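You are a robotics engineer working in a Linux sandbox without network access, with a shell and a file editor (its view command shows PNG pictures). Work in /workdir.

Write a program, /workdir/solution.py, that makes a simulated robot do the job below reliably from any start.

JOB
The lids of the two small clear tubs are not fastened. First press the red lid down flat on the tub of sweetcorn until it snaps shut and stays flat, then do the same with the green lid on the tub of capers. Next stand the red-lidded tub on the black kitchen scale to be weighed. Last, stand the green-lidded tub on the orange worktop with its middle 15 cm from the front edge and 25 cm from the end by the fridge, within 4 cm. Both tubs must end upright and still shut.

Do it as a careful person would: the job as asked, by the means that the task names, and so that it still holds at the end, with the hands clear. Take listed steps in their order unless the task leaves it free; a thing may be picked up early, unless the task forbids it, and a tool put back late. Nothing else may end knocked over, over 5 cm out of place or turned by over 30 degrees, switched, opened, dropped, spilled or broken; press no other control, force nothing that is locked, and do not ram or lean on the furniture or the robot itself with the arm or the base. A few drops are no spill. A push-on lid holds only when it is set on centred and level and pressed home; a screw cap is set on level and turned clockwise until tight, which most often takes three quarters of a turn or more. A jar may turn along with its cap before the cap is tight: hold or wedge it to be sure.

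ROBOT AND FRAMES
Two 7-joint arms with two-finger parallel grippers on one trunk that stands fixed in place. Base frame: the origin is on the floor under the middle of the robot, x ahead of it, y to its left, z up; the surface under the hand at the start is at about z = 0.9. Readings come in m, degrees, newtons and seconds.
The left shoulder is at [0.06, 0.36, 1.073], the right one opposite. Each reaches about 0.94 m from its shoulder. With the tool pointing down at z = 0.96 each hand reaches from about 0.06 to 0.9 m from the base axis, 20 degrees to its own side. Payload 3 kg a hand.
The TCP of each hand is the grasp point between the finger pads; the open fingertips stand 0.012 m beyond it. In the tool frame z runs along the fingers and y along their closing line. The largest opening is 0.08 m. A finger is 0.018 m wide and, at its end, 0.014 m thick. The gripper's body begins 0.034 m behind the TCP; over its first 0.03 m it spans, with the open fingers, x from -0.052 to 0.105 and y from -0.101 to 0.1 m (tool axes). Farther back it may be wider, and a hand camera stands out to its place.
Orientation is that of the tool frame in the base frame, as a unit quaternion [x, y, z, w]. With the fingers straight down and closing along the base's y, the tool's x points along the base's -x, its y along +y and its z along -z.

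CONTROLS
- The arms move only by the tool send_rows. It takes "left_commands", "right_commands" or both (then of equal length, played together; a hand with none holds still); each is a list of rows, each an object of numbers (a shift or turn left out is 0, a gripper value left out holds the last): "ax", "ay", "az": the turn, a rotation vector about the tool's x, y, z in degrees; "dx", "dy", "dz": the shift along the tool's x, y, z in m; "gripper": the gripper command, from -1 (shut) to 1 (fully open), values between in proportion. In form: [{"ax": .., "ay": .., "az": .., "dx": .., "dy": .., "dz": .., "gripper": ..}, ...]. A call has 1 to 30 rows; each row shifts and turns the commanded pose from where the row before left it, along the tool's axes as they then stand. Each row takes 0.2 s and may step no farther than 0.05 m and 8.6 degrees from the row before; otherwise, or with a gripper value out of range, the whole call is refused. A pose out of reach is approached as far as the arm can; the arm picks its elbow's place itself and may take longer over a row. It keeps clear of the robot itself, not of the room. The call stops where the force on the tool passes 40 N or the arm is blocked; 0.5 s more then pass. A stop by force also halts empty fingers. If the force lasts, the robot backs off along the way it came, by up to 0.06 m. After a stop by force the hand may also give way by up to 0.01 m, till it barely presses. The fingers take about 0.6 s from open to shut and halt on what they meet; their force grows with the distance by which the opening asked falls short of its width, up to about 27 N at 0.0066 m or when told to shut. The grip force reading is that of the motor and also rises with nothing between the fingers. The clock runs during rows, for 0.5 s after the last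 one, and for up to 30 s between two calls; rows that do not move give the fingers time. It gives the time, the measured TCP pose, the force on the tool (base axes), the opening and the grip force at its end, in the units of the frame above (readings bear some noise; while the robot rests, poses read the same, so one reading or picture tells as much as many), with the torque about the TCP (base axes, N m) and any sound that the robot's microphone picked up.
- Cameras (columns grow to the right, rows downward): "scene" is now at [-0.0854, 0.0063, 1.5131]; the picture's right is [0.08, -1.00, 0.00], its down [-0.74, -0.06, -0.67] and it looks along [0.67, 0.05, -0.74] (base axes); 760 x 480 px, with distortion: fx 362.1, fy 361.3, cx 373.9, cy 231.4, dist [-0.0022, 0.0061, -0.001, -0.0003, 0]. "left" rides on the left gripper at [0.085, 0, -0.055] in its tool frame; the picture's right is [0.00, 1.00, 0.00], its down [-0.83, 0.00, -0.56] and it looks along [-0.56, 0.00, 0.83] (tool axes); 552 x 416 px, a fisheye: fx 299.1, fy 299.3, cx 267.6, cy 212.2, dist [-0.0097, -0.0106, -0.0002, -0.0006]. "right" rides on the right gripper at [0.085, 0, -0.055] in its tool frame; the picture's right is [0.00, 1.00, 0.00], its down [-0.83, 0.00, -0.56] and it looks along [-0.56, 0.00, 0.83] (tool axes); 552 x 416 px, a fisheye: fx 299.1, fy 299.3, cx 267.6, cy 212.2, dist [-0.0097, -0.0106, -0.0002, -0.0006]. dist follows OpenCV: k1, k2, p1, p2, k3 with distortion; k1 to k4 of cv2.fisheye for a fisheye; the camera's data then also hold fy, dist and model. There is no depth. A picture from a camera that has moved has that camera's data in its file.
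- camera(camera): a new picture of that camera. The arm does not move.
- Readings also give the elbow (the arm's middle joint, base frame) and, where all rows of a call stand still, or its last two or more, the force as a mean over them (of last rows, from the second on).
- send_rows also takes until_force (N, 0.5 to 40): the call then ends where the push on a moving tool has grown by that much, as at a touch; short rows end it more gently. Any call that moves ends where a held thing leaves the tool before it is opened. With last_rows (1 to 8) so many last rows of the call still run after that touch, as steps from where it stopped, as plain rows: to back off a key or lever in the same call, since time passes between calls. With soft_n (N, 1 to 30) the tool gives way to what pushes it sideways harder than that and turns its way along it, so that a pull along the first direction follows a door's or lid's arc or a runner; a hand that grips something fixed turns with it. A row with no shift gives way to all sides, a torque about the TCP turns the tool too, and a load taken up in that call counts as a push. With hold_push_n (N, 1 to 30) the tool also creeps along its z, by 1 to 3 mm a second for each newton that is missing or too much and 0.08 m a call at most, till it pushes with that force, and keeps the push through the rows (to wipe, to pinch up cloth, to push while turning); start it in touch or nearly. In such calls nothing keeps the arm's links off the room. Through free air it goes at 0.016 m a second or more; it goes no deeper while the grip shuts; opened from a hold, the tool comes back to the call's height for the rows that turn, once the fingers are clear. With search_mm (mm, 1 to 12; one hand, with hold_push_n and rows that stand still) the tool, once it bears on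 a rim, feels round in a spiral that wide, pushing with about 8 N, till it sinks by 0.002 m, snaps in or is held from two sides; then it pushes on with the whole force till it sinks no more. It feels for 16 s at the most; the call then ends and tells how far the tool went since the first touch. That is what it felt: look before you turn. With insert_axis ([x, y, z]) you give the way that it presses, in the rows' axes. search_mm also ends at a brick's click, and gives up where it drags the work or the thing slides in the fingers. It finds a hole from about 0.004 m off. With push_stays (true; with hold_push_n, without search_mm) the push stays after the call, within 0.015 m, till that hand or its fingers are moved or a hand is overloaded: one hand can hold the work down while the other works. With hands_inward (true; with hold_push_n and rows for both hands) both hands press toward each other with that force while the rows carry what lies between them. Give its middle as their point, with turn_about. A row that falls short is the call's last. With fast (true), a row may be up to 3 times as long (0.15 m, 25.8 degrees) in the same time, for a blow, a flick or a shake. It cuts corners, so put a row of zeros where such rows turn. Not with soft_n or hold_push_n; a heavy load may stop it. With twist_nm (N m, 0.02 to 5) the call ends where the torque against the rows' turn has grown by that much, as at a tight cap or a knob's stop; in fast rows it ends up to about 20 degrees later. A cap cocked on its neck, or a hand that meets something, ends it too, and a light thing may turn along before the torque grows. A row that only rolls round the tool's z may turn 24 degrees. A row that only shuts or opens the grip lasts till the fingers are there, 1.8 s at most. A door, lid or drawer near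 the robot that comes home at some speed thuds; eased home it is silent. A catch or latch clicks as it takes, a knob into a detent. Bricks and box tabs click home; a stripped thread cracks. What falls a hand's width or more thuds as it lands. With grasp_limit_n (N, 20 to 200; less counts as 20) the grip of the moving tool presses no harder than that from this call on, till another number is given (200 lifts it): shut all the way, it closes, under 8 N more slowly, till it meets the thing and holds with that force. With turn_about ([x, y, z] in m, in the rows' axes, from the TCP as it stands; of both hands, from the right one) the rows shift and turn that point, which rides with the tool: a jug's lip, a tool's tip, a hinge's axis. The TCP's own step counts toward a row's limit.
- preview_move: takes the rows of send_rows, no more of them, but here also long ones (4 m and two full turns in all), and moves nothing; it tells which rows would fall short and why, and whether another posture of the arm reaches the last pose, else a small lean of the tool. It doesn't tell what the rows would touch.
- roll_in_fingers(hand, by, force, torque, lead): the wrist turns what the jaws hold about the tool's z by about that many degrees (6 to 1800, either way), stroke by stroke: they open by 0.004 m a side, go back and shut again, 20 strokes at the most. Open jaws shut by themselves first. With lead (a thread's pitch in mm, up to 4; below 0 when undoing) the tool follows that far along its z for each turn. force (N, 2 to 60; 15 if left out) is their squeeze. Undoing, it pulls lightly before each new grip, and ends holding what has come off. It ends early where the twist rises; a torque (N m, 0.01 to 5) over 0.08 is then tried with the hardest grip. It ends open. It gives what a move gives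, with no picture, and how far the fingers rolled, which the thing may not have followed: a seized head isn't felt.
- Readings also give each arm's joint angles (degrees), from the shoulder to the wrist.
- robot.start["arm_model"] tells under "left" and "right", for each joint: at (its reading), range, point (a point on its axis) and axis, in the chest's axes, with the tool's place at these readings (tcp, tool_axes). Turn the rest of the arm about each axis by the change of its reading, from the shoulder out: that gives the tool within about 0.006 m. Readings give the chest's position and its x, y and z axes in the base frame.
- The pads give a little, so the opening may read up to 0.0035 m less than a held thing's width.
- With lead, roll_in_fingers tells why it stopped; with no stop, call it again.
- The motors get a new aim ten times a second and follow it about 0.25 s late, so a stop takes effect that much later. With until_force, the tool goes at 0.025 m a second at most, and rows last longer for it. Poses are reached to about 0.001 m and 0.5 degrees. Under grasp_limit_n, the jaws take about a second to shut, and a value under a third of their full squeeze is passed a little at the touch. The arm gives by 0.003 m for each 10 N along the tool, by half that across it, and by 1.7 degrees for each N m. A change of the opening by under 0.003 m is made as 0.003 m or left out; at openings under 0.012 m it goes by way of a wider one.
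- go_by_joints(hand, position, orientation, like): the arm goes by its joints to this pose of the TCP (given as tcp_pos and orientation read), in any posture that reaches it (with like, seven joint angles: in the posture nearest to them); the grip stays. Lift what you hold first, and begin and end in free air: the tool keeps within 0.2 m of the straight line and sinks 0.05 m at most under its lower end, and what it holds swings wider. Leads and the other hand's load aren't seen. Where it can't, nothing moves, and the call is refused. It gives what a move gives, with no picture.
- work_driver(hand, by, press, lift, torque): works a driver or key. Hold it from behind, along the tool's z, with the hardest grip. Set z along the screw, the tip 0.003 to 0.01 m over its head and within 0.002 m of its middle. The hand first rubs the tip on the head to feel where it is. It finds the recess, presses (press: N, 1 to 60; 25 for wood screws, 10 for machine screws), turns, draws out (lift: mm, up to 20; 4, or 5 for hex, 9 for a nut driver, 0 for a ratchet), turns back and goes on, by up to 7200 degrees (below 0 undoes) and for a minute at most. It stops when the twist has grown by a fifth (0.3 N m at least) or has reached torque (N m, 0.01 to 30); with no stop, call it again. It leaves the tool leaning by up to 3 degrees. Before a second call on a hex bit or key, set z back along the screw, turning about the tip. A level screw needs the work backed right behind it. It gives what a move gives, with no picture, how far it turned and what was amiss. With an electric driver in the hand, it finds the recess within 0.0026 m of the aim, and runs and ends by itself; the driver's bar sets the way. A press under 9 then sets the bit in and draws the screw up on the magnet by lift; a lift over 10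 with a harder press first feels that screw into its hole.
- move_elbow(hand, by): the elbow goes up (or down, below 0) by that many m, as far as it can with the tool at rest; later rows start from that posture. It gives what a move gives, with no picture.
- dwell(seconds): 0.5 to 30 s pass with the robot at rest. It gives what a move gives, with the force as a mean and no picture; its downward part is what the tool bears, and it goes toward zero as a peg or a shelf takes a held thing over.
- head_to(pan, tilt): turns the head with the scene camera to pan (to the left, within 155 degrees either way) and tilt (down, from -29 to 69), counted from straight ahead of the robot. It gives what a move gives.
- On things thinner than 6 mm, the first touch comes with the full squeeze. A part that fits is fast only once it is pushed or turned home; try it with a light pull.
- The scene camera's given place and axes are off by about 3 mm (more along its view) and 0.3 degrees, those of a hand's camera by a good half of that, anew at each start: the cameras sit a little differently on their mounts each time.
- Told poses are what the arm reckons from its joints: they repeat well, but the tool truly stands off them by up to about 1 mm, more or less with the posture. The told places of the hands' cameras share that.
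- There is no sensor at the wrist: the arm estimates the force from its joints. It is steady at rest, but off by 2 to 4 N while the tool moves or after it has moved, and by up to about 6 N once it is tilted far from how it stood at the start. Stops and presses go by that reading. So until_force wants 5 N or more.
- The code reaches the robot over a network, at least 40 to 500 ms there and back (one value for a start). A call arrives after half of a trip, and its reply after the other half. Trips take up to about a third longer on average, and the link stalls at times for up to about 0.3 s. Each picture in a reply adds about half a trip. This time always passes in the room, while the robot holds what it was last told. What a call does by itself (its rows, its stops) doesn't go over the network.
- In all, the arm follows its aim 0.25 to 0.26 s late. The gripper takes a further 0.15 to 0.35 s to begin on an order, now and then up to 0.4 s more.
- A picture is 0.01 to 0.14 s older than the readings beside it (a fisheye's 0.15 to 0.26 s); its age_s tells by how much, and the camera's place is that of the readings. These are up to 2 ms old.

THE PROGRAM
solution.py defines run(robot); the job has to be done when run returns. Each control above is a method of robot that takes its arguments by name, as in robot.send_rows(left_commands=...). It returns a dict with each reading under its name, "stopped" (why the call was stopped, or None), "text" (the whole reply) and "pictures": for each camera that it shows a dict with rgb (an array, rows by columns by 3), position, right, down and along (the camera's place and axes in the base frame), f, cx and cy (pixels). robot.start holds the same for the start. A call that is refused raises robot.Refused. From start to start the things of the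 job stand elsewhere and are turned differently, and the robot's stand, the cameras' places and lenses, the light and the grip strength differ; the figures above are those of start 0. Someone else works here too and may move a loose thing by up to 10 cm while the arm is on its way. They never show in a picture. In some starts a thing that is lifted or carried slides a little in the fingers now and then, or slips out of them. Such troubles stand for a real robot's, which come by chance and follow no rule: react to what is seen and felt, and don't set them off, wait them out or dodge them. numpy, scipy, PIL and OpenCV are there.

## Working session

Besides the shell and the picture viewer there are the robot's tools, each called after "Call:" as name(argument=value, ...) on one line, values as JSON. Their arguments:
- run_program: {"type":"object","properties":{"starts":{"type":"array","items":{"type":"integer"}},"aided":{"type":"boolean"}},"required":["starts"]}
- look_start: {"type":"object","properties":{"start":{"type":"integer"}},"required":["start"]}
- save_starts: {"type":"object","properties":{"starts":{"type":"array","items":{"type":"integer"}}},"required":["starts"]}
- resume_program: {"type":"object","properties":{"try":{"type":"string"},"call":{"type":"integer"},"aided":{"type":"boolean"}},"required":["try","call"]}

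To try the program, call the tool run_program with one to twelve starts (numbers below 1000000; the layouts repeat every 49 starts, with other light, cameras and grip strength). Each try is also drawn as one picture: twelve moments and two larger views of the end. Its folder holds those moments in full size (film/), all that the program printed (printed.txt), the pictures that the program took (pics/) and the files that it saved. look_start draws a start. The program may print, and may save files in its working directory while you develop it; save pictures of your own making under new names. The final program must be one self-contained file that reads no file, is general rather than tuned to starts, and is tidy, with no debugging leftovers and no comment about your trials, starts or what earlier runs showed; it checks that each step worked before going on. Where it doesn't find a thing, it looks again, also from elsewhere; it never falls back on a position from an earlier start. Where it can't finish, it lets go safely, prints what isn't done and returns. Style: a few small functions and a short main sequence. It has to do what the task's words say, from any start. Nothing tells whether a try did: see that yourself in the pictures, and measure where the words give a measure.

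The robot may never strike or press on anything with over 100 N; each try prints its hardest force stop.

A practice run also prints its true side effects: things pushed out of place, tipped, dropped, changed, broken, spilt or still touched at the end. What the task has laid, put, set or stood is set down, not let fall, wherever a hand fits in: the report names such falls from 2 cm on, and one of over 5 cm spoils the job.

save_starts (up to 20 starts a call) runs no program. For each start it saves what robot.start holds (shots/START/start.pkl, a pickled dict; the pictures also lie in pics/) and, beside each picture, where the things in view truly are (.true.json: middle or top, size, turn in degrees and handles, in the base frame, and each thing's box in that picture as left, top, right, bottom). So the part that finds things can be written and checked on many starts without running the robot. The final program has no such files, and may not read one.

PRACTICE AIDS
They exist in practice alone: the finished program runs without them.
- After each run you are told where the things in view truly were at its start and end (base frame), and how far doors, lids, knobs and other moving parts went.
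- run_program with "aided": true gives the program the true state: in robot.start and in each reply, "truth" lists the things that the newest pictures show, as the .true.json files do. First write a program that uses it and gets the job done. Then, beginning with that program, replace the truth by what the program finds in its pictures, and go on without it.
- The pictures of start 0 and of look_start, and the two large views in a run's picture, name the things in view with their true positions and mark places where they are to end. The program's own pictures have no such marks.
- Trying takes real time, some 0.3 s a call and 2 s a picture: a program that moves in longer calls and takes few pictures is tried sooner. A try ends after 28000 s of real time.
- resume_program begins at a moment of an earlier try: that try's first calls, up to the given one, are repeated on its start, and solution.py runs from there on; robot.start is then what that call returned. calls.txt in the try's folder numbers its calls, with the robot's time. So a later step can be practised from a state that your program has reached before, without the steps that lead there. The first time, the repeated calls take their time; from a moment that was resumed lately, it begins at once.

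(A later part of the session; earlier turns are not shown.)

Call:
run_program(starts=[13,14,15,16,17,18,19,20,21,22,23,24], aided=true)

```text
start 13: the program ran to its end; ended at 156 s after 90 calls; force stops 0; side effects: none; picture: runs/009_start13/film.png
truly, at the start (base frame, m): sweetcorn tub middle [0.513, 0.084, 0.922], turned -170.0 degrees; capers tub middle [0.534, -0.125, 0.922], turned 103.0 degrees; kitchen scale pan top [0.768, 0.04, 0.918], turned -90.0 degrees; left end of the worktop top [0.76, 0.22, 0.9], turned -90.0 degrees; slice of bread middle [0.709, 0.259, 0.913]; side plate middle [0.71, 0.26, 0.91], turned -90.0 degrees; lid middle [0.535, -0.118, 0.952], turned 104.0 degrees; toaster browning dial middle [0.787, 0.4, 0.938], turned to 100.0 degrees (shut 0.0, open 250.0); lid middle [0.506, 0.086, 0.952], turned -169.0 degrees; toaster cancel button middle [0.79, 0.46, 0.938], slid to -0.0 (shut 0.0, open 0.002); toaster lever middle [0.896, 0.43, 1.026], slid to -0.0 (shut 0.0, open 0.076); kitchen scale tare button middle [0.664, -0.015, 0.919], slid to -0.0 (shut 0.0, open 0.002); kitchen scale middle [0.75, 0.04, 0.909], turned -90.0 degrees; gherkin piece middle [0.672, -0.294, 0.927], turned 126.0 degrees; gherkin piece middle [0.684, -0.287, 0.931], turned 54.0 degrees; top left unit drawer middle [0.593, 0.3, 0.78], slid to 0.0 (shut 0.0, open 0.475)
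truly, at the end (base frame, m): sweetcorn tub middle [0.766, 0.038, 0.94], turned 155.0 degrees; capers tub middle [0.505, 0.295, 0.922], turned 172.0 degrees; kitchen scale pan top [0.768, 0.04, 0.918], turned -90.0 degrees; left end of the worktop top [0.76, 0.22, 0.9], turned -90.0 degrees; lid middle [0.505, 0.295, 0.943], turned 172.0 degrees; anchovy fillet middle [0.665, -0.391, 0.912], turned -91.0 degrees; gherkin piece middle [0.677, -0.329, 0.929], turned -19.0 degrees; anchovy fillet middle [0.674, -0.374, 0.914], turned -90.0 degrees; gherkin piece middle [0.679, -0.309, 0.929], turned -108.0 degrees; olive middle [0.679, -0.491, 0.927], turned -82.0 degrees; gherkin piece middle [0.672, -0.294, 0.927], turned 126.0 degrees; olive middle [0.689, -0.472, 0.926], turned -11.0 degrees; anchovy fillet middle [0.679, -0.391, 0.912], turned -93.0 degrees; anchovy dish middle [0.679, -0.385, 0.911], turned -90.0 degrees; anchovy fillet middle [0.683, -0.382, 0.913], turned -88.0 degrees; gherkin piece middle [0.684, -0.287, 0.931], turned 54.0 degrees
truly, parts that move: toaster browning dial turns from 0 (shut) to 250 (open) degrees: 100 at the start, 100 to 100 on the way, 100 at the end; toaster cancel button slides from 0 (shut) to 2 (open) mm: -0 at the start, -0 to -0 on the way, -0 at the end; toaster lever slides from 0 (shut) to 76 (open) mm: -0 at the start, -0 to -0 on the way, -0 at the end; kitchen scale tare button slides from 0 (shut) to 2 (open) mm: -0 at the start, -0 to -0 on the way, -0 at the end; top left unit drawer slides from 0 (shut) to 475 (open) mm: 0 at the start, 0 to 0 on the way, 0 at the end; dial turns from 0 (shut) to 355 (open) degrees: 0 at the start, 0 to 0 on the way, 0 at the end; second left unit drawer slides from 0 (shut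) to 475 (open) mm: 0 at the start, 0 to 0 on the way, 0 at the end
Done.

start 14: the program ran to its end; ended at 136 s after 89 calls; force stops 0; side effects: none; picture: runs/009_start14/film.png
truly, at the start (base frame, m): sweetcorn tub middle [0.5, 0.162, 0.922], turned 156.0 degrees; capers tub middle [0.516, -0.042, 0.922], turned -138.0 degrees; kitchen scale pan top [0.768, 0.09, 0.918], turned -90.0 degrees; left end of the worktop top [0.76, 0.27, 0.9], turned -90.0 degrees; lid middle [0.509, -0.044, 0.952], turned -137.0 degrees; kitchen scale tare button middle [0.664, 0.035, 0.919], slid to -0.0 (shut 0.0, open 0.002); teaspoon middle [0.69, -0.045, 0.907], turned -2.0 degrees; gherkin piece middle [0.684, -0.237, 0.931], turned 54.0 degrees; gherkin piece middle [0.697, -0.238, 0.93], turned 23.0 degrees; gherkin piece middle [0.672, -0.244, 0.927], turned 126.0 degrees; chilli sauce dish middle [0.742, -0.256, 0.957], turned -90.0 degrees; gherkin piece middle [0.689, -0.25, 0.928], turned -69.0 degrees; gherkin piece middle [0.679, -0.259, 0.929], turned -108.0 degrees; celery bowl middle [0.746, -0.207, 0.923], turned -90.0 degrees; gherkin piece middle [0.703, -0.248, 0.927], turned 21.0 degrees; gherkin piece middle [0.705, -0.256, 0.931], turned -159.0 degrees
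truly, at the end (base frame, m): sweetcorn tub middle [0.771, 0.088, 0.94], turned 159.0 degrees; capers tub middle [0.507, 0.344, 0.922], turned 178.0 degrees; kitchen scale pan top [0.768, 0.09, 0.918], turned -90.0 degrees; left end of the worktop top [0.76, 0.27, 0.9], turned -90.0 degrees; lid middle [0.507, 0.344, 0.943], turned 178.0 degrees; olive middle [0.679, -0.441, 0.927], turned -82.0 degrees; olive middle [0.689, -0.422, 0.926], turned -11.0 degrees; anchovy fillet middle [0.665, -0.341, 0.912], turned -91.0 degrees; olive middle [0.692, -0.463, 0.931], turned 0.0 degrees; olive bowl middle [0.69, -0.44, 0.92], turned -90.0 degrees; anchovy fillet middle [0.674, -0.324, 0.914], turned -90.0 degrees; gherkin piece middle [0.677, -0.279, 0.929], turned -19.0 degrees; olive middle [0.698, -0.438, 0.921], turned -96.0 degrees; anchovy fillet middle [0.679, -0.341, 0.912], turned -93.0 degrees; anchovy dish middle [0.679, -0.335, 0.911], turned -90.0 degrees; anchovy fillet middle [0.684, -0.344, 0.914], turned -90.0 degrees
truly, parts that move: kitchen scale tare button slides from 0 (shut) to 2 (open) mm: -0 at the start, -0 to -0 on the way, -0 at the end; top left unit drawer slides from 0 (shut) to 475 (open) mm: 0 at the start, 0 to 0 on the way, 0 at the end; second left unit drawer slides from 0 (shut) to 475 (open) mm: 0 at the start, 0 to 0 on the way, 0 at the end; dial turns from 0 (shut) to 355 (open) degrees: 0 at the start, 0 to 0 on the way, 0 at the end; toaster browning dial turns from 0 (shut) to 250 (open) degrees: 100 at the start, 100 to 100 on the way, 100 at the end; toaster cancel button slides from 0 (shut) to 2 (open) mm: -0 at the start, -0 to -0 on the way, -0 at the end
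Done.

start 15: the program ran to its end; ended at 128 s after 86 calls; force stops 0; side effects: none; picture: runs/009_start15/film.png
truly, at the start (base frame, m): sweetcorn tub middle [0.571, 0.152, 0.922], turned 18.0 degrees; capers tub middle [0.58, -0.07, 0.922], turned -90.0 degrees; kitchen scale pan top [0.818, 0.09, 0.918], turned -90.0 degrees; left end of the worktop top [0.81, 0.27, 0.9], turned -90.0 degrees; lid middle [0.577, -0.077, 0.952], turned -89.0 degrees; lid middle [0.578, 0.151, 0.952], turned 19.0 degrees; kitchen scale tare button middle [0.714, 0.035, 0.919], slid to -0.0 (shut 0.0, open 0.002); gherkin piece middle [0.734, -0.237, 0.931], turned 54.0 degrees; gherkin piece middle [0.729, -0.259, 0.929], turned -108.0 degrees; gherkin piece middle [0.747, -0.238, 0.93], turned 23.0 degrees; gherkin piece middle [0.739, -0.25, 0.928], turned -69.0 degrees; teaspoon middle [0.74, -0.045, 0.907], turned -2.0 degrees; gherkin bowl middle [0.735, -0.257, 0.92], turned -90.0 degrees; gherkin piece middle [0.745, -0.269, 0.926], turned -119.0 degrees; gherkin piece middle [0.754, -0.269, 0.932], turned -114.0 degrees; slice of bread middle [0.759, 0.309, 0.913]
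truly, at the end (base frame, m): sweetcorn tub middle [0.821, 0.087, 0.94], turned -19.0 degrees; capers tub middle [0.559, 0.338, 0.922], turned -2.0 degrees; kitchen scale pan top [0.818, 0.09, 0.918], turned -90.0 degrees; left end of the worktop top [0.81, 0.27, 0.9], turned -90.0 degrees; lid middle [0.559, 0.338, 0.945], turned -2.0 degrees; olive middle [0.729, -0.441, 0.927], turned -82.0 degrees; anchovy fillet middle [0.715, -0.341, 0.912], turned -91.0 degrees; olive middle [0.739, -0.422, 0.926], turned -11.0 degrees; olive middle [0.742, -0.463, 0.931], turned 0.0 degrees; anchovy fillet middle [0.724, -0.324, 0.914], turned -90.0 degrees; gherkin piece middle [0.727, -0.279, 0.929], turned -19.0 degrees; olive bowl middle [0.74, -0.44, 0.92], turned -90.0 degrees; anchovy dish middle [0.729, -0.335, 0.911], turned -90.0 degrees; anchovy fillet middle [0.729, -0.341, 0.912], turned -93.0 degrees; olive middle [0.748, -0.438, 0.921], turned -96.0 degrees; anchovy fillet middle [0.733, -0.332, 0.913], turned -88.0 degrees
truly, parts that move: kitchen scale tare button slides from 0 (shut) to 2 (open) mm: -0 at the start, -0 to -0 on the way, -0 at the end; top left unit drawer slides from 0 (shut) to 475 (open) mm: 0 at the start, 0 to 0 on the way, 0 at the end; toaster browning dial turns from 0 (shut) to 250 (open) degrees: 100 at the start, 100 to 100 on the way, 100 at the end; toaster cancel button slides from 0 (shut) to 2 (open) mm: -0 at the start, -0 to -0 on the way, -0 at the end; second left unit drawer slides from 0 (shut) to 475 (open) mm: 0 at the start, 0 to 0 on the way, 0 at the end; dial turns from 0 (shut) to 355 (open) degrees: 0 at the start, 0 to 0 on the way, 0 at the end
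Done.

start 16: the program ran to its end; ended at 142 s after 90 calls; force stops 0; side effects: none; picture: runs/009_start16/film.png
truly, at the start (base frame, m): sweetcorn tub middle [0.581, 0.086, 0.922], turned -46.0 degrees; capers tub middle [0.551, -0.125, 0.922], turned -170.0 degrees; kitchen scale pan top [0.818, 0.04, 0.918], turned -90.0 degrees; left end of the worktop top [0.81, 0.22, 0.9], turned -90.0 degrees; lid middle [0.544, -0.123, 0.952], turned -169.0 degrees; lid middle [0.584, 0.079, 0.952], turned -45.0 degrees; gherkin piece middle [0.734, -0.287, 0.931], turned 54.0 degrees; gherkin piece middle [0.729, -0.309, 0.929], turned -108.0 degrees; gherkin piece middle [0.739, -0.3, 0.928], turned -69.0 degrees; gherkin piece middle [0.747, -0.288, 0.93], turned 23.0 degrees; gherkin bowl middle [0.735, -0.307, 0.92], turned -90.0 degrees; gherkin piece middle [0.745, -0.319, 0.926], turned -119.0 degrees; gherkin piece middle [0.755, -0.306, 0.931], turned -159.0 degrees; gherkin piece middle [0.754, -0.319, 0.932], turned -114.0 degrees; chilli sauce dish middle [0.792, -0.306, 0.957], turned -90.0 degrees; kitchen scale tare button middle [0.714, -0.015, 0.919], slid to -0.0 (shut 0.0, open 0.002)
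truly, at the end (base frame, m): sweetcorn tub middle [0.809, 0.036, 0.94], turned -24.0 degrees; capers tub middle [0.55, 0.291, 0.922], turned 172.0 degrees; kitchen scale pan top [0.818, 0.04, 0.918], turned -90.0 degrees; left end of the worktop top [0.81, 0.22, 0.9], turned -90.0 degrees; lid middle [0.55, 0.291, 0.943], turned 172.0 degrees; anchovy fillet middle [0.715, -0.391, 0.912], turned -91.0 degrees; gherkin piece middle [0.727, -0.329, 0.929], turned -19.0 degrees; anchovy fillet middle [0.724, -0.374, 0.914], turned -90.0 degrees; gherkin piece middle [0.729, -0.309, 0.929], turned -108.0 degrees; olive middle [0.729, -0.491, 0.927], turned -82.0 degrees; olive middle [0.739, -0.472, 0.926], turned -11.0 degrees; anchovy dish middle [0.729, -0.385, 0.911], turned -90.0 degrees; anchovy fillet middle [0.729, -0.391, 0.912], turned -93.0 degrees; anchovy fillet middle [0.733, -0.382, 0.913], turned -88.0 degrees; gherkin piece middle [0.734, -0.287, 0.931], turned 54.0 degrees; anchovy fillet middle [0.734, -0.394, 0.914], turned -90.0 degrees
truly, parts that move: kitchen scale tare button slides from 0 (shut) to 2 (open) mm: -0 at the start, -0 to -0 on the way, -0 at the end; top left unit drawer slides from 0 (shut) to 475 (open) mm: 0 at the start, 0 to 0 on the way, 0 at the end; second left unit drawer slides from 0 (shut) to 475 (open) mm: 0 at the start, 0 to 0 on the way, 0 at the end; dial turns from 0 (shut) to 355 (open) degrees: 0 at the start, 0 to 0 on the way, 0 at the end; toaster browning dial turns from 0 (shut) to 250 (open) degrees: 100 at the start, 100 to 100 on the way, 100 at the end; toaster cancel button slides from 0 (shut) to 2 (open) mm: -0 at the start, -0 to -0 on the way, -0 at the end
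Done.

start 17: the program ran to its end; ended at 166 s after 89 calls; force stops 0; side effects: none; picture: runs/009_start17/film.png
truly, at the start (base frame, m): sweetcorn tub middle [0.547, 0.044, 0.922], turned 180.0 degrees; capers tub middle [0.573, -0.183, 0.922], turned 47.0 degrees; kitchen scale pan top [0.818, -0.01, 0.918], turned -90.0 degrees; left end of the worktop top [0.81, 0.17, 0.9], turned -90.0 degrees; lid middle [0.58, -0.18, 0.952], turned 48.0 degrees; lid middle [0.54, 0.047, 0.952], turned -179.0 degrees; slice of bread middle [0.759, 0.209, 0.913]; side plate middle [0.76, 0.21, 0.91], turned -90.0 degrees; kitchen scale tare button middle [0.714, -0.065, 0.919], slid to -0.0 (shut 0.0, open 0.002); gherkin piece middle [0.734, -0.337, 0.931], turned 54.0 degrees; gherkin piece middle [0.729, -0.359, 0.929], turned -108.0 degrees; gherkin piece middle [0.747, -0.338, 0.93], turned 23.0 degrees; teaspoon middle [0.74, -0.145, 0.907], turned -2.0 degrees; gherkin bowl middle [0.735, -0.357, 0.92], turned -90.0 degrees; gherkin piece middle [0.745, -0.369, 0.926], turned -119.0 degrees; gherkin piece middle [0.754, -0.369, 0.932], turned -114.0 degrees
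truly, at the end (base frame, m): sweetcorn tub middle [0.82, -0.009, 0.94], turned 154.0 degrees; capers tub middle [0.557, 0.252, 0.922], turned -12.0 degrees; kitchen scale pan top [0.818, -0.01, 0.918], turned -90.0 degrees; left end of the worktop top [0.81, 0.17, 0.9], turned -90.0 degrees; lid middle [0.557, 0.252, 0.943], turned -12.0 degrees; gherkin piece middle [0.727, -0.379, 0.929], turned -19.0 degrees; gherkin piece middle [0.729, -0.359, 0.929], turned -108.0 degrees; anchovy fillet middle [0.715, -0.441, 0.912], turned -91.0 degrees; anchovy fillet middle [0.724, -0.424, 0.914], turned -90.0 degrees; gherkin bowl middle [0.735, -0.357, 0.92], turned -90.0 degrees; gherkin piece middle [0.745, -0.369, 0.926], turned -119.0 degrees; anchovy dish middle [0.729, -0.435, 0.911], turned -90.0 degrees; anchovy fillet middle [0.729, -0.441, 0.912], turned -93.0 degrees; gherkin piece middle [0.747, -0.338, 0.93], turned 23.0 degrees; anchovy fillet middle [0.733, -0.432, 0.913], turned -88.0 degrees; anchovy fillet middle [0.734, -0.422, 0.911], turned -90.0 degrees
truly, parts that move: kitchen scale tare button slides from 0 (shut) to 2 (open) mm: -0 at the start, -0 to -0 on the way, -0 at the end; top left unit drawer slides from 0 (shut) to 475 (open) mm: 0 at the start, 0 to 0 on the way, 0 at the end; second left unit drawer slides from 0 (shut) to 475 (open) mm: 0 at the start, 0 to 0 on the way, 0 at the end; dial turns from 0 (shut) to 355 (open) degrees: 0 at the start, 0 to 0 on the way, 0 at the end; toaster browning dial turns from 0 (shut) to 250 (open) degrees: 100 at the start, 100 to 100 on the way, 100 at the end
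Done.

start 18: the program ran to its end; ended at 156 s after 89 calls; force stops 0; side effects: none; picture: runs/009_start18/film.png
truly, at the start (base frame, m): sweetcorn tub middle [0.576, 0.092, 0.922], turned 161.0 degrees; capers tub middle [0.547, -0.128, 0.922], turned -36.0 degrees; kitchen scale pan top [0.818, 0.04, 0.918], turned -90.0 degrees; left end of the worktop top [0.81, 0.22, 0.9], turned -90.0 degrees; lid middle [0.551, -0.134, 0.952], turned -35.0 degrees; lid middle [0.571, 0.097, 0.952], turned 162.0 degrees; kitchen scale tare button middle [0.714, -0.015, 0.919], slid to -0.0 (shut 0.0, open 0.002); teaspoon middle [0.74, -0.095, 0.907], turned -2.0 degrees; gherkin piece middle [0.734, -0.287, 0.931], turned 54.0 degrees; gherkin piece middle [0.747, -0.288, 0.93], turned 23.0 degrees; gherkin piece middle [0.729, -0.309, 0.929], turned -108.0 degrees; gherkin piece middle [0.739, -0.3, 0.928], turned -69.0 degrees; gherkin piece middle [0.718, -0.321, 0.922], turned -56.0 degrees; gherkin bowl middle [0.735, -0.307, 0.92], turned -90.0 degrees; gherkin piece middle [0.727, -0.329, 0.929], turned -19.0 degrees; gherkin piece middle [0.745, -0.319, 0.926], turned -119.0 degrees
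truly, at the end (base frame, m): sweetcorn tub middle [0.81, 0.035, 0.94], turned 157.0 degrees; capers tub middle [0.549, 0.289, 0.922], turned -8.0 degrees; kitchen scale pan top [0.818, 0.04, 0.918], turned -90.0 degrees; left end of the worktop top [0.81, 0.22, 0.9], turned -90.0 degrees; lid middle [0.549, 0.289, 0.943], turned -8.0 degrees; anchovy fillet middle [0.715, -0.391, 0.912], turned -91.0 degrees; gherkin piece middle [0.727, -0.329, 0.929], turned -19.0 degrees; anchovy fillet middle [0.724, -0.374, 0.914], turned -90.0 degrees; gherkin piece middle [0.729, -0.309, 0.929], turned -108.0 degrees; olive middle [0.729, -0.491, 0.927], turned -82.0 degrees; anchovy dish middle [0.729, -0.385, 0.911], turned -90.0 degrees; olive middle [0.739, -0.472, 0.926], turned -11.0 degrees; anchovy fillet middle [0.729, -0.391, 0.912], turned -93.0 degrees; anchovy fillet middle [0.733, -0.382, 0.913], turned -88.0 degrees; anchovy fillet middle [0.734, -0.394, 0.914], turned -90.0 degrees; anchovy fillet middle [0.734, -0.372, 0.911], turned -90.0 degrees
truly, parts that move: kitchen scale tare button slides from 0 (shut) to 2 (open) mm: -0 at the start, -0 to -0 on the way, -0 at the end; top left unit drawer slides from 0 (shut) to 475 (open) mm: 0 at the start, 0 to 0 on the way, 0 at the end; second left unit drawer slides from 0 (shut) to 475 (open) mm: 0 at the start, 0 to 0 on the way, 0 at the end; dial turns from 0 (shut) to 355 (open) degrees: 0 at the start, 0 to 0 on the way, 0 at the end; toaster browning dial turns from 0 (shut) to 250 (open) degrees: 100 at the start, 100 to 100 on the way, 100 at the end
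Done.

start 19: the program ran to its end; ended at 166 s after 89 calls; force stops 0; side effects: none; picture: runs/009_start19/film.png
truly, at the start (base frame, m): sweetcorn tub middle [0.63, 0.1, 0.922], turned -90.0 degrees; capers tub middle [0.598, -0.124, 0.922], turned -41.0 degrees; kitchen scale pan top [0.868, 0.04, 0.918], turned -90.0 degrees; left end of the worktop top [0.86, 0.22, 0.9], turned -90.0 degrees; lid middle [0.601, -0.131, 0.952], turned -40.0 degrees; gherkin piece middle [0.772, -0.294, 0.927], turned 126.0 degrees; gherkin piece middle [0.784, -0.287, 0.931], turned 54.0 degrees; gherkin piece middle [0.779, -0.309, 0.929], turned -108.0 degrees; gherkin piece middle [0.777, -0.329, 0.929], turned -19.0 degrees; gherkin piece middle [0.789, -0.3, 0.928], turned -69.0 degrees; gherkin piece middle [0.797, -0.288, 0.93], turned 23.0 degrees; gherkin bowl middle [0.785, -0.307, 0.92], turned -90.0 degrees; gherkin piece middle [0.795, -0.319, 0.926], turned -119.0 degrees; gherkin piece middle [0.804, -0.319, 0.932], turned -114.0 degrees; lid middle [0.627, 0.093, 0.952], turned -89.0 degrees; chilli sauce dish middle [0.842, -0.306, 0.957], turned -90.0 degrees
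truly, at the end (base frame, m): sweetcorn tub middle [0.86, 0.038, 0.94], turned -22.0 degrees; capers tub middle [0.601, 0.293, 0.922], turned -7.0 degrees; kitchen scale pan top [0.868, 0.04, 0.918], turned -90.0 degrees; left end of the worktop top [0.86, 0.22, 0.9], turned -90.0 degrees; lid middle [0.601, 0.293, 0.943], turned -7.0 degrees; anchovy fillet middle [0.765, -0.391, 0.912], turned -91.0 degrees; gherkin piece middle [0.777, -0.329, 0.929], turned -19.0 degrees; anchovy fillet middle [0.774, -0.374, 0.914], turned -90.0 degrees; gherkin piece middle [0.779, -0.309, 0.929], turned -108.0 degrees; olive middle [0.779, -0.491, 0.927], turned -82.0 degrees; anchovy dish middle [0.779, -0.385, 0.911], turned -90.0 degrees; anchovy fillet middle [0.779, -0.391, 0.912], turned -93.0 degrees; olive middle [0.789, -0.472, 0.926], turned -11.0 degrees; anchovy fillet middle [0.783, -0.382, 0.913], turned -88.0 degrees; anchovy fillet middle [0.784, -0.394, 0.914], turned -90.0 degrees; anchovy fillet middle [0.784, -0.372, 0.911], turned -90.0 degrees
truly, parts that move: kitchen scale tare button slides from 0 (shut) to 2 (open) mm: -0 at the start, -0 to -0 on the way, -0 at the end; top left unit drawer slides from 0 (shut) to 475 (open) mm: 0 at the start, 0 to 0 on the way, 0 at the end; toaster browning dial turns from 0 (shut) to 250 (open) degrees: 100 at the start, 100 to 100 on the way, 100 at the end; second left unit drawer slides from 0 (shut) to 475 (open) mm: 0 at the start, 0 to 0 on the way, 0 at the end; dial turns from 0 (shut) to 355 (open) degrees: 0 at the start, 0 to 0 on the way, 0 at the end; toaster lever slides from 0 (shut) to 76 (open) mm: -0 at the start, -0 to -0 on the way, -0 at the end
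Done.

start 20: the program ran to its end; ended at 152 s after 89 calls; force stops 0; side effects: none; picture: runs/009_start20/film.png
truly, at the start (base frame, m): sweetcorn tub middle [0.541, 0.105, 0.922], turned -80.0 degrees; capers tub middle [0.566, -0.111, 0.922], turned 167.0 degrees; kitchen scale pan top [0.818, 0.04, 0.918], turned -90.0 degrees; left end of the worktop top [0.81, 0.22, 0.9], turned -90.0 degrees; lid middle [0.56, -0.107, 0.952], turned 168.0 degrees; lid middle [0.539, 0.098, 0.952], turned -79.0 degrees; slice of bread middle [0.759, 0.259, 0.913]; kitchen scale tare button middle [0.714, -0.015, 0.919], slid to -0.0 (shut 0.0, open 0.002); side plate middle [0.76, 0.26, 0.91], turned -90.0 degrees; teaspoon middle [0.74, -0.095, 0.907], turned -2.0 degrees; gherkin piece middle [0.734, -0.287, 0.931], turned 54.0 degrees; gherkin piece middle [0.729, -0.309, 0.929], turned -108.0 degrees; gherkin piece middle [0.739, -0.3, 0.928], turned -69.0 degrees; gherkin bowl middle [0.735, -0.307, 0.92], turned -90.0 degrees; gherkin piece middle [0.727, -0.329, 0.929], turned -19.0 degrees; toaster browning dial middle [0.837, 0.4, 0.938], turned to 100.0 degrees (shut 0.0, open 250.0)
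truly, at the end (base frame, m): sweetcorn tub middle [0.817, 0.037, 0.94], turned -23.0 degrees; capers tub middle [0.556, 0.293, 0.922], turned 172.0 degrees; kitchen scale pan top [0.818, 0.04, 0.918], turned -90.0 degrees; left end of the worktop top [0.81, 0.22, 0.9], turned -90.0 degrees; lid middle [0.556, 0.293, 0.943], turned 173.0 degrees; anchovy fillet middle [0.715, -0.391, 0.912], turned -91.0 degrees; gherkin piece middle [0.727, -0.329, 0.929], turned -19.0 degrees; anchovy fillet middle [0.724, -0.374, 0.914], turned -90.0 degrees; gherkin piece middle [0.729, -0.309, 0.929], turned -108.0 degrees; olive middle [0.729, -0.491, 0.927], turned -82.0 degrees; anchovy dish middle [0.729, -0.385, 0.911], turned -90.0 degrees; olive middle [0.739, -0.472, 0.926], turned -11.0 degrees; anchovy fillet middle [0.729, -0.391, 0.912], turned -93.0 degrees; anchovy fillet middle [0.733, -0.382, 0.913], turned -88.0 degrees; anchovy fillet middle [0.734, -0.394, 0.914], turned -90.0 degrees; anchovy fillet middle [0.734, -0.372, 0.911], turned -90.0 degrees
truly, parts that move: kitchen scale tare button slides from 0 (shut) to 2 (open) mm: -0 at the start, -0 to -0 on the way, -0 at the end; toaster browning dial turns from 0 (shut) to 250 (open) degrees: 100 at the start, 100 to 100 on the way, 100 at the end; top left unit drawer slides from 0 (shut) to 475 (open) mm: 0 at the start, 0 to 0 on the way, 0 at the end; second left unit drawer slides from 0 (shut) to 475 (open) mm: 0 at the start, 0 to 0 on the way, 0 at the end; dial turns from 0 (shut) to 355 (open) degrees: 0 at the start, 0 to 0 on the way, 0 at the end
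Done.

start 21: the program ran to its end; ended at 151 s after 90 calls; force stops 0; side effects: none; picture: runs/009_start21/film.png
truly, at the start (base frame, m): sweetcorn tub middle [0.602, 0.085, 0.922], turned -37.0 degrees; capers tub middle [0.58, -0.12, 0.922], turned -90.0 degrees; kitchen scale pan top [0.818, 0.04, 0.918], turned -90.0 degrees; left end of the worktop top [0.81, 0.22, 0.9], turned -90.0 degrees; lid middle [0.577, -0.127, 0.952], turned -89.0 degrees; slice of bread middle [0.759, 0.259, 0.913]; lid middle [0.606, 0.079, 0.952], turned -36.0 degrees; side plate middle [0.76, 0.26, 0.91], turned -90.0 degrees; kitchen scale tare button middle [0.714, -0.015, 0.919], slid to -0.0 (shut 0.0, open 0.002); gherkin piece middle [0.734, -0.287, 0.931], turned 54.0 degrees; gherkin piece middle [0.722, -0.294, 0.927], turned 126.0 degrees; teaspoon middle [0.74, -0.095, 0.907], turned -2.0 degrees; gherkin piece middle [0.747, -0.288, 0.93], turned 23.0 degrees; gherkin piece middle [0.729, -0.309, 0.929], turned -108.0 degrees; gherkin piece middle [0.739, -0.3, 0.928], turned -69.0 degrees; gherkin piece middle [0.718, -0.321, 0.922], turned -56.0 degrees
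truly, at the end (base frame, m): sweetcorn tub middle [0.827, 0.047, 0.94], turned -23.0 degrees; capers tub middle [0.559, 0.307, 0.922], turned -6.0 degrees; kitchen scale pan top [0.818, 0.04, 0.918], turned -90.0 degrees; left end of the worktop top [0.81, 0.22, 0.9], turned -90.0 degrees; lid middle [0.559, 0.307, 0.943], turned -6.0 degrees; anchovy fillet middle [0.715, -0.391, 0.912], turned -91.0 degrees; gherkin piece middle [0.727, -0.329, 0.929], turned -19.0 degrees; anchovy fillet middle [0.724, -0.374, 0.914], turned -90.0 degrees; gherkin piece middle [0.729, -0.309, 0.929], turned -108.0 degrees; olive middle [0.729, -0.491, 0.927], turned -82.0 degrees; olive middle [0.739, -0.472, 0.926], turned -11.0 degrees; anchovy dish middle [0.729, -0.385, 0.911], turned -90.0 degrees; anchovy fillet middle [0.729, -0.391, 0.912], turned -93.0 degrees; anchovy fillet middle [0.733, -0.382, 0.913], turned -88.0 degrees; anchovy fillet middle [0.734, -0.394, 0.914], turned -90.0 degrees; anchovy fillet middle [0.734, -0.372, 0.911], turned -90.0 degrees
truly, parts that move: kitchen scale tare button slides from 0 (shut) to 2 (open) mm: -0 at the start, -0 to -0 on the way, -0 at the end; top left unit drawer slides from 0 (shut) to 475 (open) mm: 0 at the start, 0 to 0 on the way, 0 at the end; toaster browning dial turns from 0 (shut) to 250 (open) degrees: 100 at the start, 100 to 100 on the way, 100 at the end; second left unit drawer slides from 0 (shut) to 475 (open) mm: 0 at the start, 0 to 0 on the way, 0 at the end; dial turns from 0 (shut) to 355 (open) degrees: 0 at the start, 0 to 0 on the way, 0 at the end
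Done.

start 22: the program ran to its end; ended at 165 s after 89 calls; force stops 0; side effects: none; picture: runs/009_start22/film.png
truly, at the start (base frame, m): sweetcorn tub middle [0.512, 0.095, 0.922], turned -98.0 degrees; capers tub middle [0.497, -0.139, 0.922], turned 40.0 degrees; kitchen scale pan top [0.768, 0.04, 0.918], turned -90.0 degrees; left end of the worktop top [0.76, 0.22, 0.9], turned -90.0 degrees; lid middle [0.508, 0.089, 0.952], turned -97.0 degrees; lid middle [0.504, -0.137, 0.952], turned 41.0 degrees; gherkin piece middle [0.684, -0.287, 0.931], turned 54.0 degrees; gherkin piece middle [0.672, -0.294, 0.927], turned 126.0 degrees; gherkin piece middle [0.679, -0.309, 0.929], turned -108.0 degrees; gherkin piece middle [0.697, -0.288, 0.93], turned 23.0 degrees; gherkin piece middle [0.689, -0.3, 0.928], turned -69.0 degrees; gherkin piece middle [0.668, -0.321, 0.922], turned -56.0 degrees; gherkin piece middle [0.677, -0.329, 0.929], turned -19.0 degrees; gherkin piece middle [0.674, -0.309, 0.919], turned -96.0 degrees; gherkin piece middle [0.703, -0.298, 0.927], turned 21.0 degrees; chilli sauce dish middle [0.742, -0.306, 0.957], turned -90.0 degrees
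truly, at the end (base frame, m): sweetcorn tub middle [0.768, 0.038, 0.94], turned -25.0 degrees; capers tub middle [0.502, 0.299, 0.922], turned -8.0 degrees; kitchen scale pan top [0.768, 0.04, 0.918], turned -90.0 degrees; left end of the worktop top [0.76, 0.22, 0.9], turned -90.0 degrees; lid middle [0.502, 0.299, 0.943], turned -8.0 degrees; anchovy fillet middle [0.665, -0.391, 0.912], turned -91.0 degrees; gherkin piece middle [0.677, -0.329, 0.929], turned -19.0 degrees; anchovy fillet middle [0.674, -0.374, 0.914], turned -90.0 degrees; gherkin piece middle [0.679, -0.309, 0.929], turned -108.0 degrees; olive middle [0.679, -0.491, 0.927], turned -82.0 degrees; gherkin piece middle [0.672, -0.294, 0.927], turned 126.0 degrees; olive middle [0.689, -0.472, 0.926], turned -11.0 degrees; anchovy fillet middle [0.679, -0.391, 0.912], turned -93.0 degrees; anchovy dish middle [0.679, -0.385, 0.911], turned -90.0 degrees; anchovy fillet middle [0.683, -0.382, 0.913], turned -88.0 degrees; gherkin piece middle [0.684, -0.287, 0.931], turned 54.0 degrees
truly, parts that move: kitchen scale tare button slides from 0 (shut) to 2 (open) mm: -0 at the start, -0 to -0 on the way, -0 at the end; top left unit drawer slides from 0 (shut) to 475 (open) mm: 0 at the start, 0 to 0 on the way, 0 at the end; toaster browning dial turns from 0 (shut) to 250 (open) degrees: 100 at the start, 100 to 100 on the way, 100 at the end; second left unit drawer slides from 0 (shut) to 475 (open) mm: 0 at the start, 0 to 0 on the way, 0 at the end; dial turns from 0 (shut) to 355 (open) degrees: 0 at the start, 0 to 0 on the way, 0 at the end
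Done.

start 23: the program ran to its end; ended at 152 s after 90 calls; force stops 0; side effects: none; picture: runs/009_start23/film.png
truly, at the start (base frame, m): sweetcorn tub middle [0.509, 0.154, 0.922], turned -59.0 degrees; capers tub middle [0.543, -0.085, 0.922], turned -138.0 degrees; kitchen scale pan top [0.768, 0.09, 0.918], turned -90.0 degrees; left end of the worktop top [0.76, 0.27, 0.9], turned -90.0 degrees; lid middle [0.536, -0.087, 0.952], turned -137.0 degrees; lid middle [0.51, 0.147, 0.952], turned -59.0 degrees; gherkin piece middle [0.672, -0.244, 0.927], turned 126.0 degrees; gherkin piece middle [0.684, -0.237, 0.931], turned 54.0 degrees; gherkin piece middle [0.679, -0.259, 0.929], turned -108.0 degrees; gherkin piece middle [0.697, -0.238, 0.93], turned 23.0 degrees; gherkin piece middle [0.689, -0.25, 0.928], turned -69.0 degrees; gherkin piece middle [0.668, -0.271, 0.922], turned -56.0 degrees; kitchen scale tare button middle [0.664, 0.035, 0.919], slid to -0.0 (shut 0.0, open 0.002); gherkin piece middle [0.677, -0.279, 0.929], turned -19.0 degrees; gherkin bowl middle [0.685, -0.257, 0.92], turned -90.0 degrees; gherkin piece middle [0.705, -0.256, 0.931], turned -159.0 degrees
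truly, at the end (base frame, m): sweetcorn tub middle [0.757, 0.088, 0.94], turned -22.0 degrees; capers tub middle [0.499, 0.344, 0.922], turned 178.0 degrees; kitchen scale pan top [0.768, 0.09, 0.918], turned -90.0 degrees; left end of the worktop top [0.76, 0.27, 0.9], turned -90.0 degrees; lid middle [0.499, 0.344, 0.943], turned 178.0 degrees; olive middle [0.679, -0.441, 0.927], turned -82.0 degrees; olive middle [0.689, -0.421, 0.926], turned -11.0 degrees; anchovy fillet middle [0.665, -0.34, 0.912], turned -91.0 degrees; olive middle [0.693, -0.463, 0.931], turned 0.0 degrees; olive bowl middle [0.69, -0.44, 0.92], turned -90.0 degrees; anchovy fillet middle [0.674, -0.324, 0.914], turned -90.0 degrees; gherkin piece middle [0.677, -0.279, 0.929], turned -19.0 degrees; olive middle [0.698, -0.438, 0.921], turned -96.0 degrees; anchovy fillet middle [0.679, -0.341, 0.912], turned -93.0 degrees; anchovy dish middle [0.679, -0.335, 0.911], turned -90.0 degrees; anchovy fillet middle [0.684, -0.344, 0.914], turned -90.0 degrees
truly, parts that move: kitchen scale tare button slides from 0 (shut) to 2 (open) mm: -0 at the start, -0 to -0 on the way, -0 at the end; top left unit drawer slides from 0 (shut) to 475 (open) mm: 0 at the start, 0 to 0 on the way, 0 at the end; second left unit drawer slides from 0 (shut) to 475 (open) mm: 0 at the start, 0 to 0 on the way, 0 at the end; dial turns from 0 (shut) to 355 (open) degrees: 0 at the start, 0 to 0 on the way, 0 at the end; toaster browning dial turns from 0 (shut) to 250 (open) degrees: 100 at the start, 100 to 100 on the way, 100 at the end; toaster cancel button slides from 0 (shut) to 2 (open) mm: -0 at the start, -0 to -0 on the way, -0 at the end
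Done.

start 24: the program ran to its end; ended at 160 s after 90 calls; force stops 0; side effects: none; picture: runs/009_start24/film.png
truly, at the start (base frame, m): sweetcorn tub middle [0.65, 0.091, 0.922], turned -9.0 degrees; capers tub middle [0.605, -0.122, 0.922], turned -168.0 degrees; kitchen scale pan top [0.868, 0.04, 0.918], turned -90.0 degrees; left end of the worktop top [0.86, 0.22, 0.9], turned -90.0 degrees; lid middle [0.598, -0.121, 0.952], turned -166.0 degrees; lid middle [0.656, 0.087, 0.952], turned -8.0 degrees; gherkin piece middle [0.784, -0.287, 0.931], turned 54.0 degrees; gherkin piece middle [0.779, -0.309, 0.929], turned -108.0 degrees; gherkin piece middle [0.797, -0.288, 0.93], turned 23.0 degrees; gherkin piece middle [0.789, -0.3, 0.928], turned -69.0 degrees; kitchen scale tare button middle [0.764, -0.015, 0.919], slid to -0.0 (shut 0.0, open 0.002); gherkin piece middle [0.777, -0.329, 0.929], turned -19.0 degrees; gherkin bowl middle [0.785, -0.307, 0.92], turned -90.0 degrees; teaspoon middle [0.79, -0.095, 0.907], turned -2.0 degrees; gherkin piece middle [0.805, -0.306, 0.931], turned -159.0 degrees; gherkin piece middle [0.795, -0.319, 0.926], turned -119.0 degrees
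truly, at the end (base frame, m): sweetcorn tub middle [0.865, 0.044, 0.94], turned -23.0 degrees; capers tub middle [0.607, 0.299, 0.922], turned 174.0 degrees; kitchen scale pan top [0.868, 0.04, 0.918], turned -90.0 degrees; left end of the worktop top [0.86, 0.22, 0.9], turned -90.0 degrees; lid middle [0.607, 0.299, 0.943], turned 174.0 degrees; anchovy fillet middle [0.765, -0.391, 0.912], turned -91.0 degrees; gherkin piece middle [0.777, -0.329, 0.929], turned -19.0 degrees; anchovy fillet middle [0.774, -0.374, 0.914], turned -90.0 degrees; gherkin piece middle [0.779, -0.309, 0.929], turned -108.0 degrees; olive middle [0.779, -0.491, 0.927], turned -82.0 degrees; anchovy dish middle [0.779, -0.385, 0.911], turned -90.0 degrees; anchovy fillet middle [0.779, -0.391, 0.912], turned -93.0 degrees; olive middle [0.789, -0.472, 0.926], turned -11.0 degrees; anchovy fillet middle [0.783, -0.382, 0.913], turned -88.0 degrees; anchovy fillet middle [0.784, -0.394, 0.914], turned -90.0 degrees; anchovy fillet middle [0.784, -0.372, 0.911], turned -90.0 degrees
truly, parts that move: kitchen scale tare button slides from 0 (shut) to 2 (open) mm: -0 at the start, -0 to -0 on the way, -0 at the end; top left unit drawer slides from 0 (shut) to 475 (open) mm: 0 at the start, 0 to 0 on the way, 0 at the end; toaster browning dial turns from 0 (shut) to 250 (open) degrees: 100 at the start, 100 to 100 on the way, 100 at the end; second left unit drawer slides from 0 (shut) to 475 (open) mm: 0 at the start, 0 to 0 on the way, 0 at the end; dial turns from 0 (shut) to 355 (open) degrees: 0 at the start, 0 to 0 on the way, 0 at the end; toaster cancel button slides from 0 (shut) to 2 (open) mm: -0 at the start, -0 to -0 on the way, -0 at the end; toaster lever slides from 0 (shut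) to 76 (open) mm: -0 at the start, -0 to -0 on the way, -0 at the end
Done.
```

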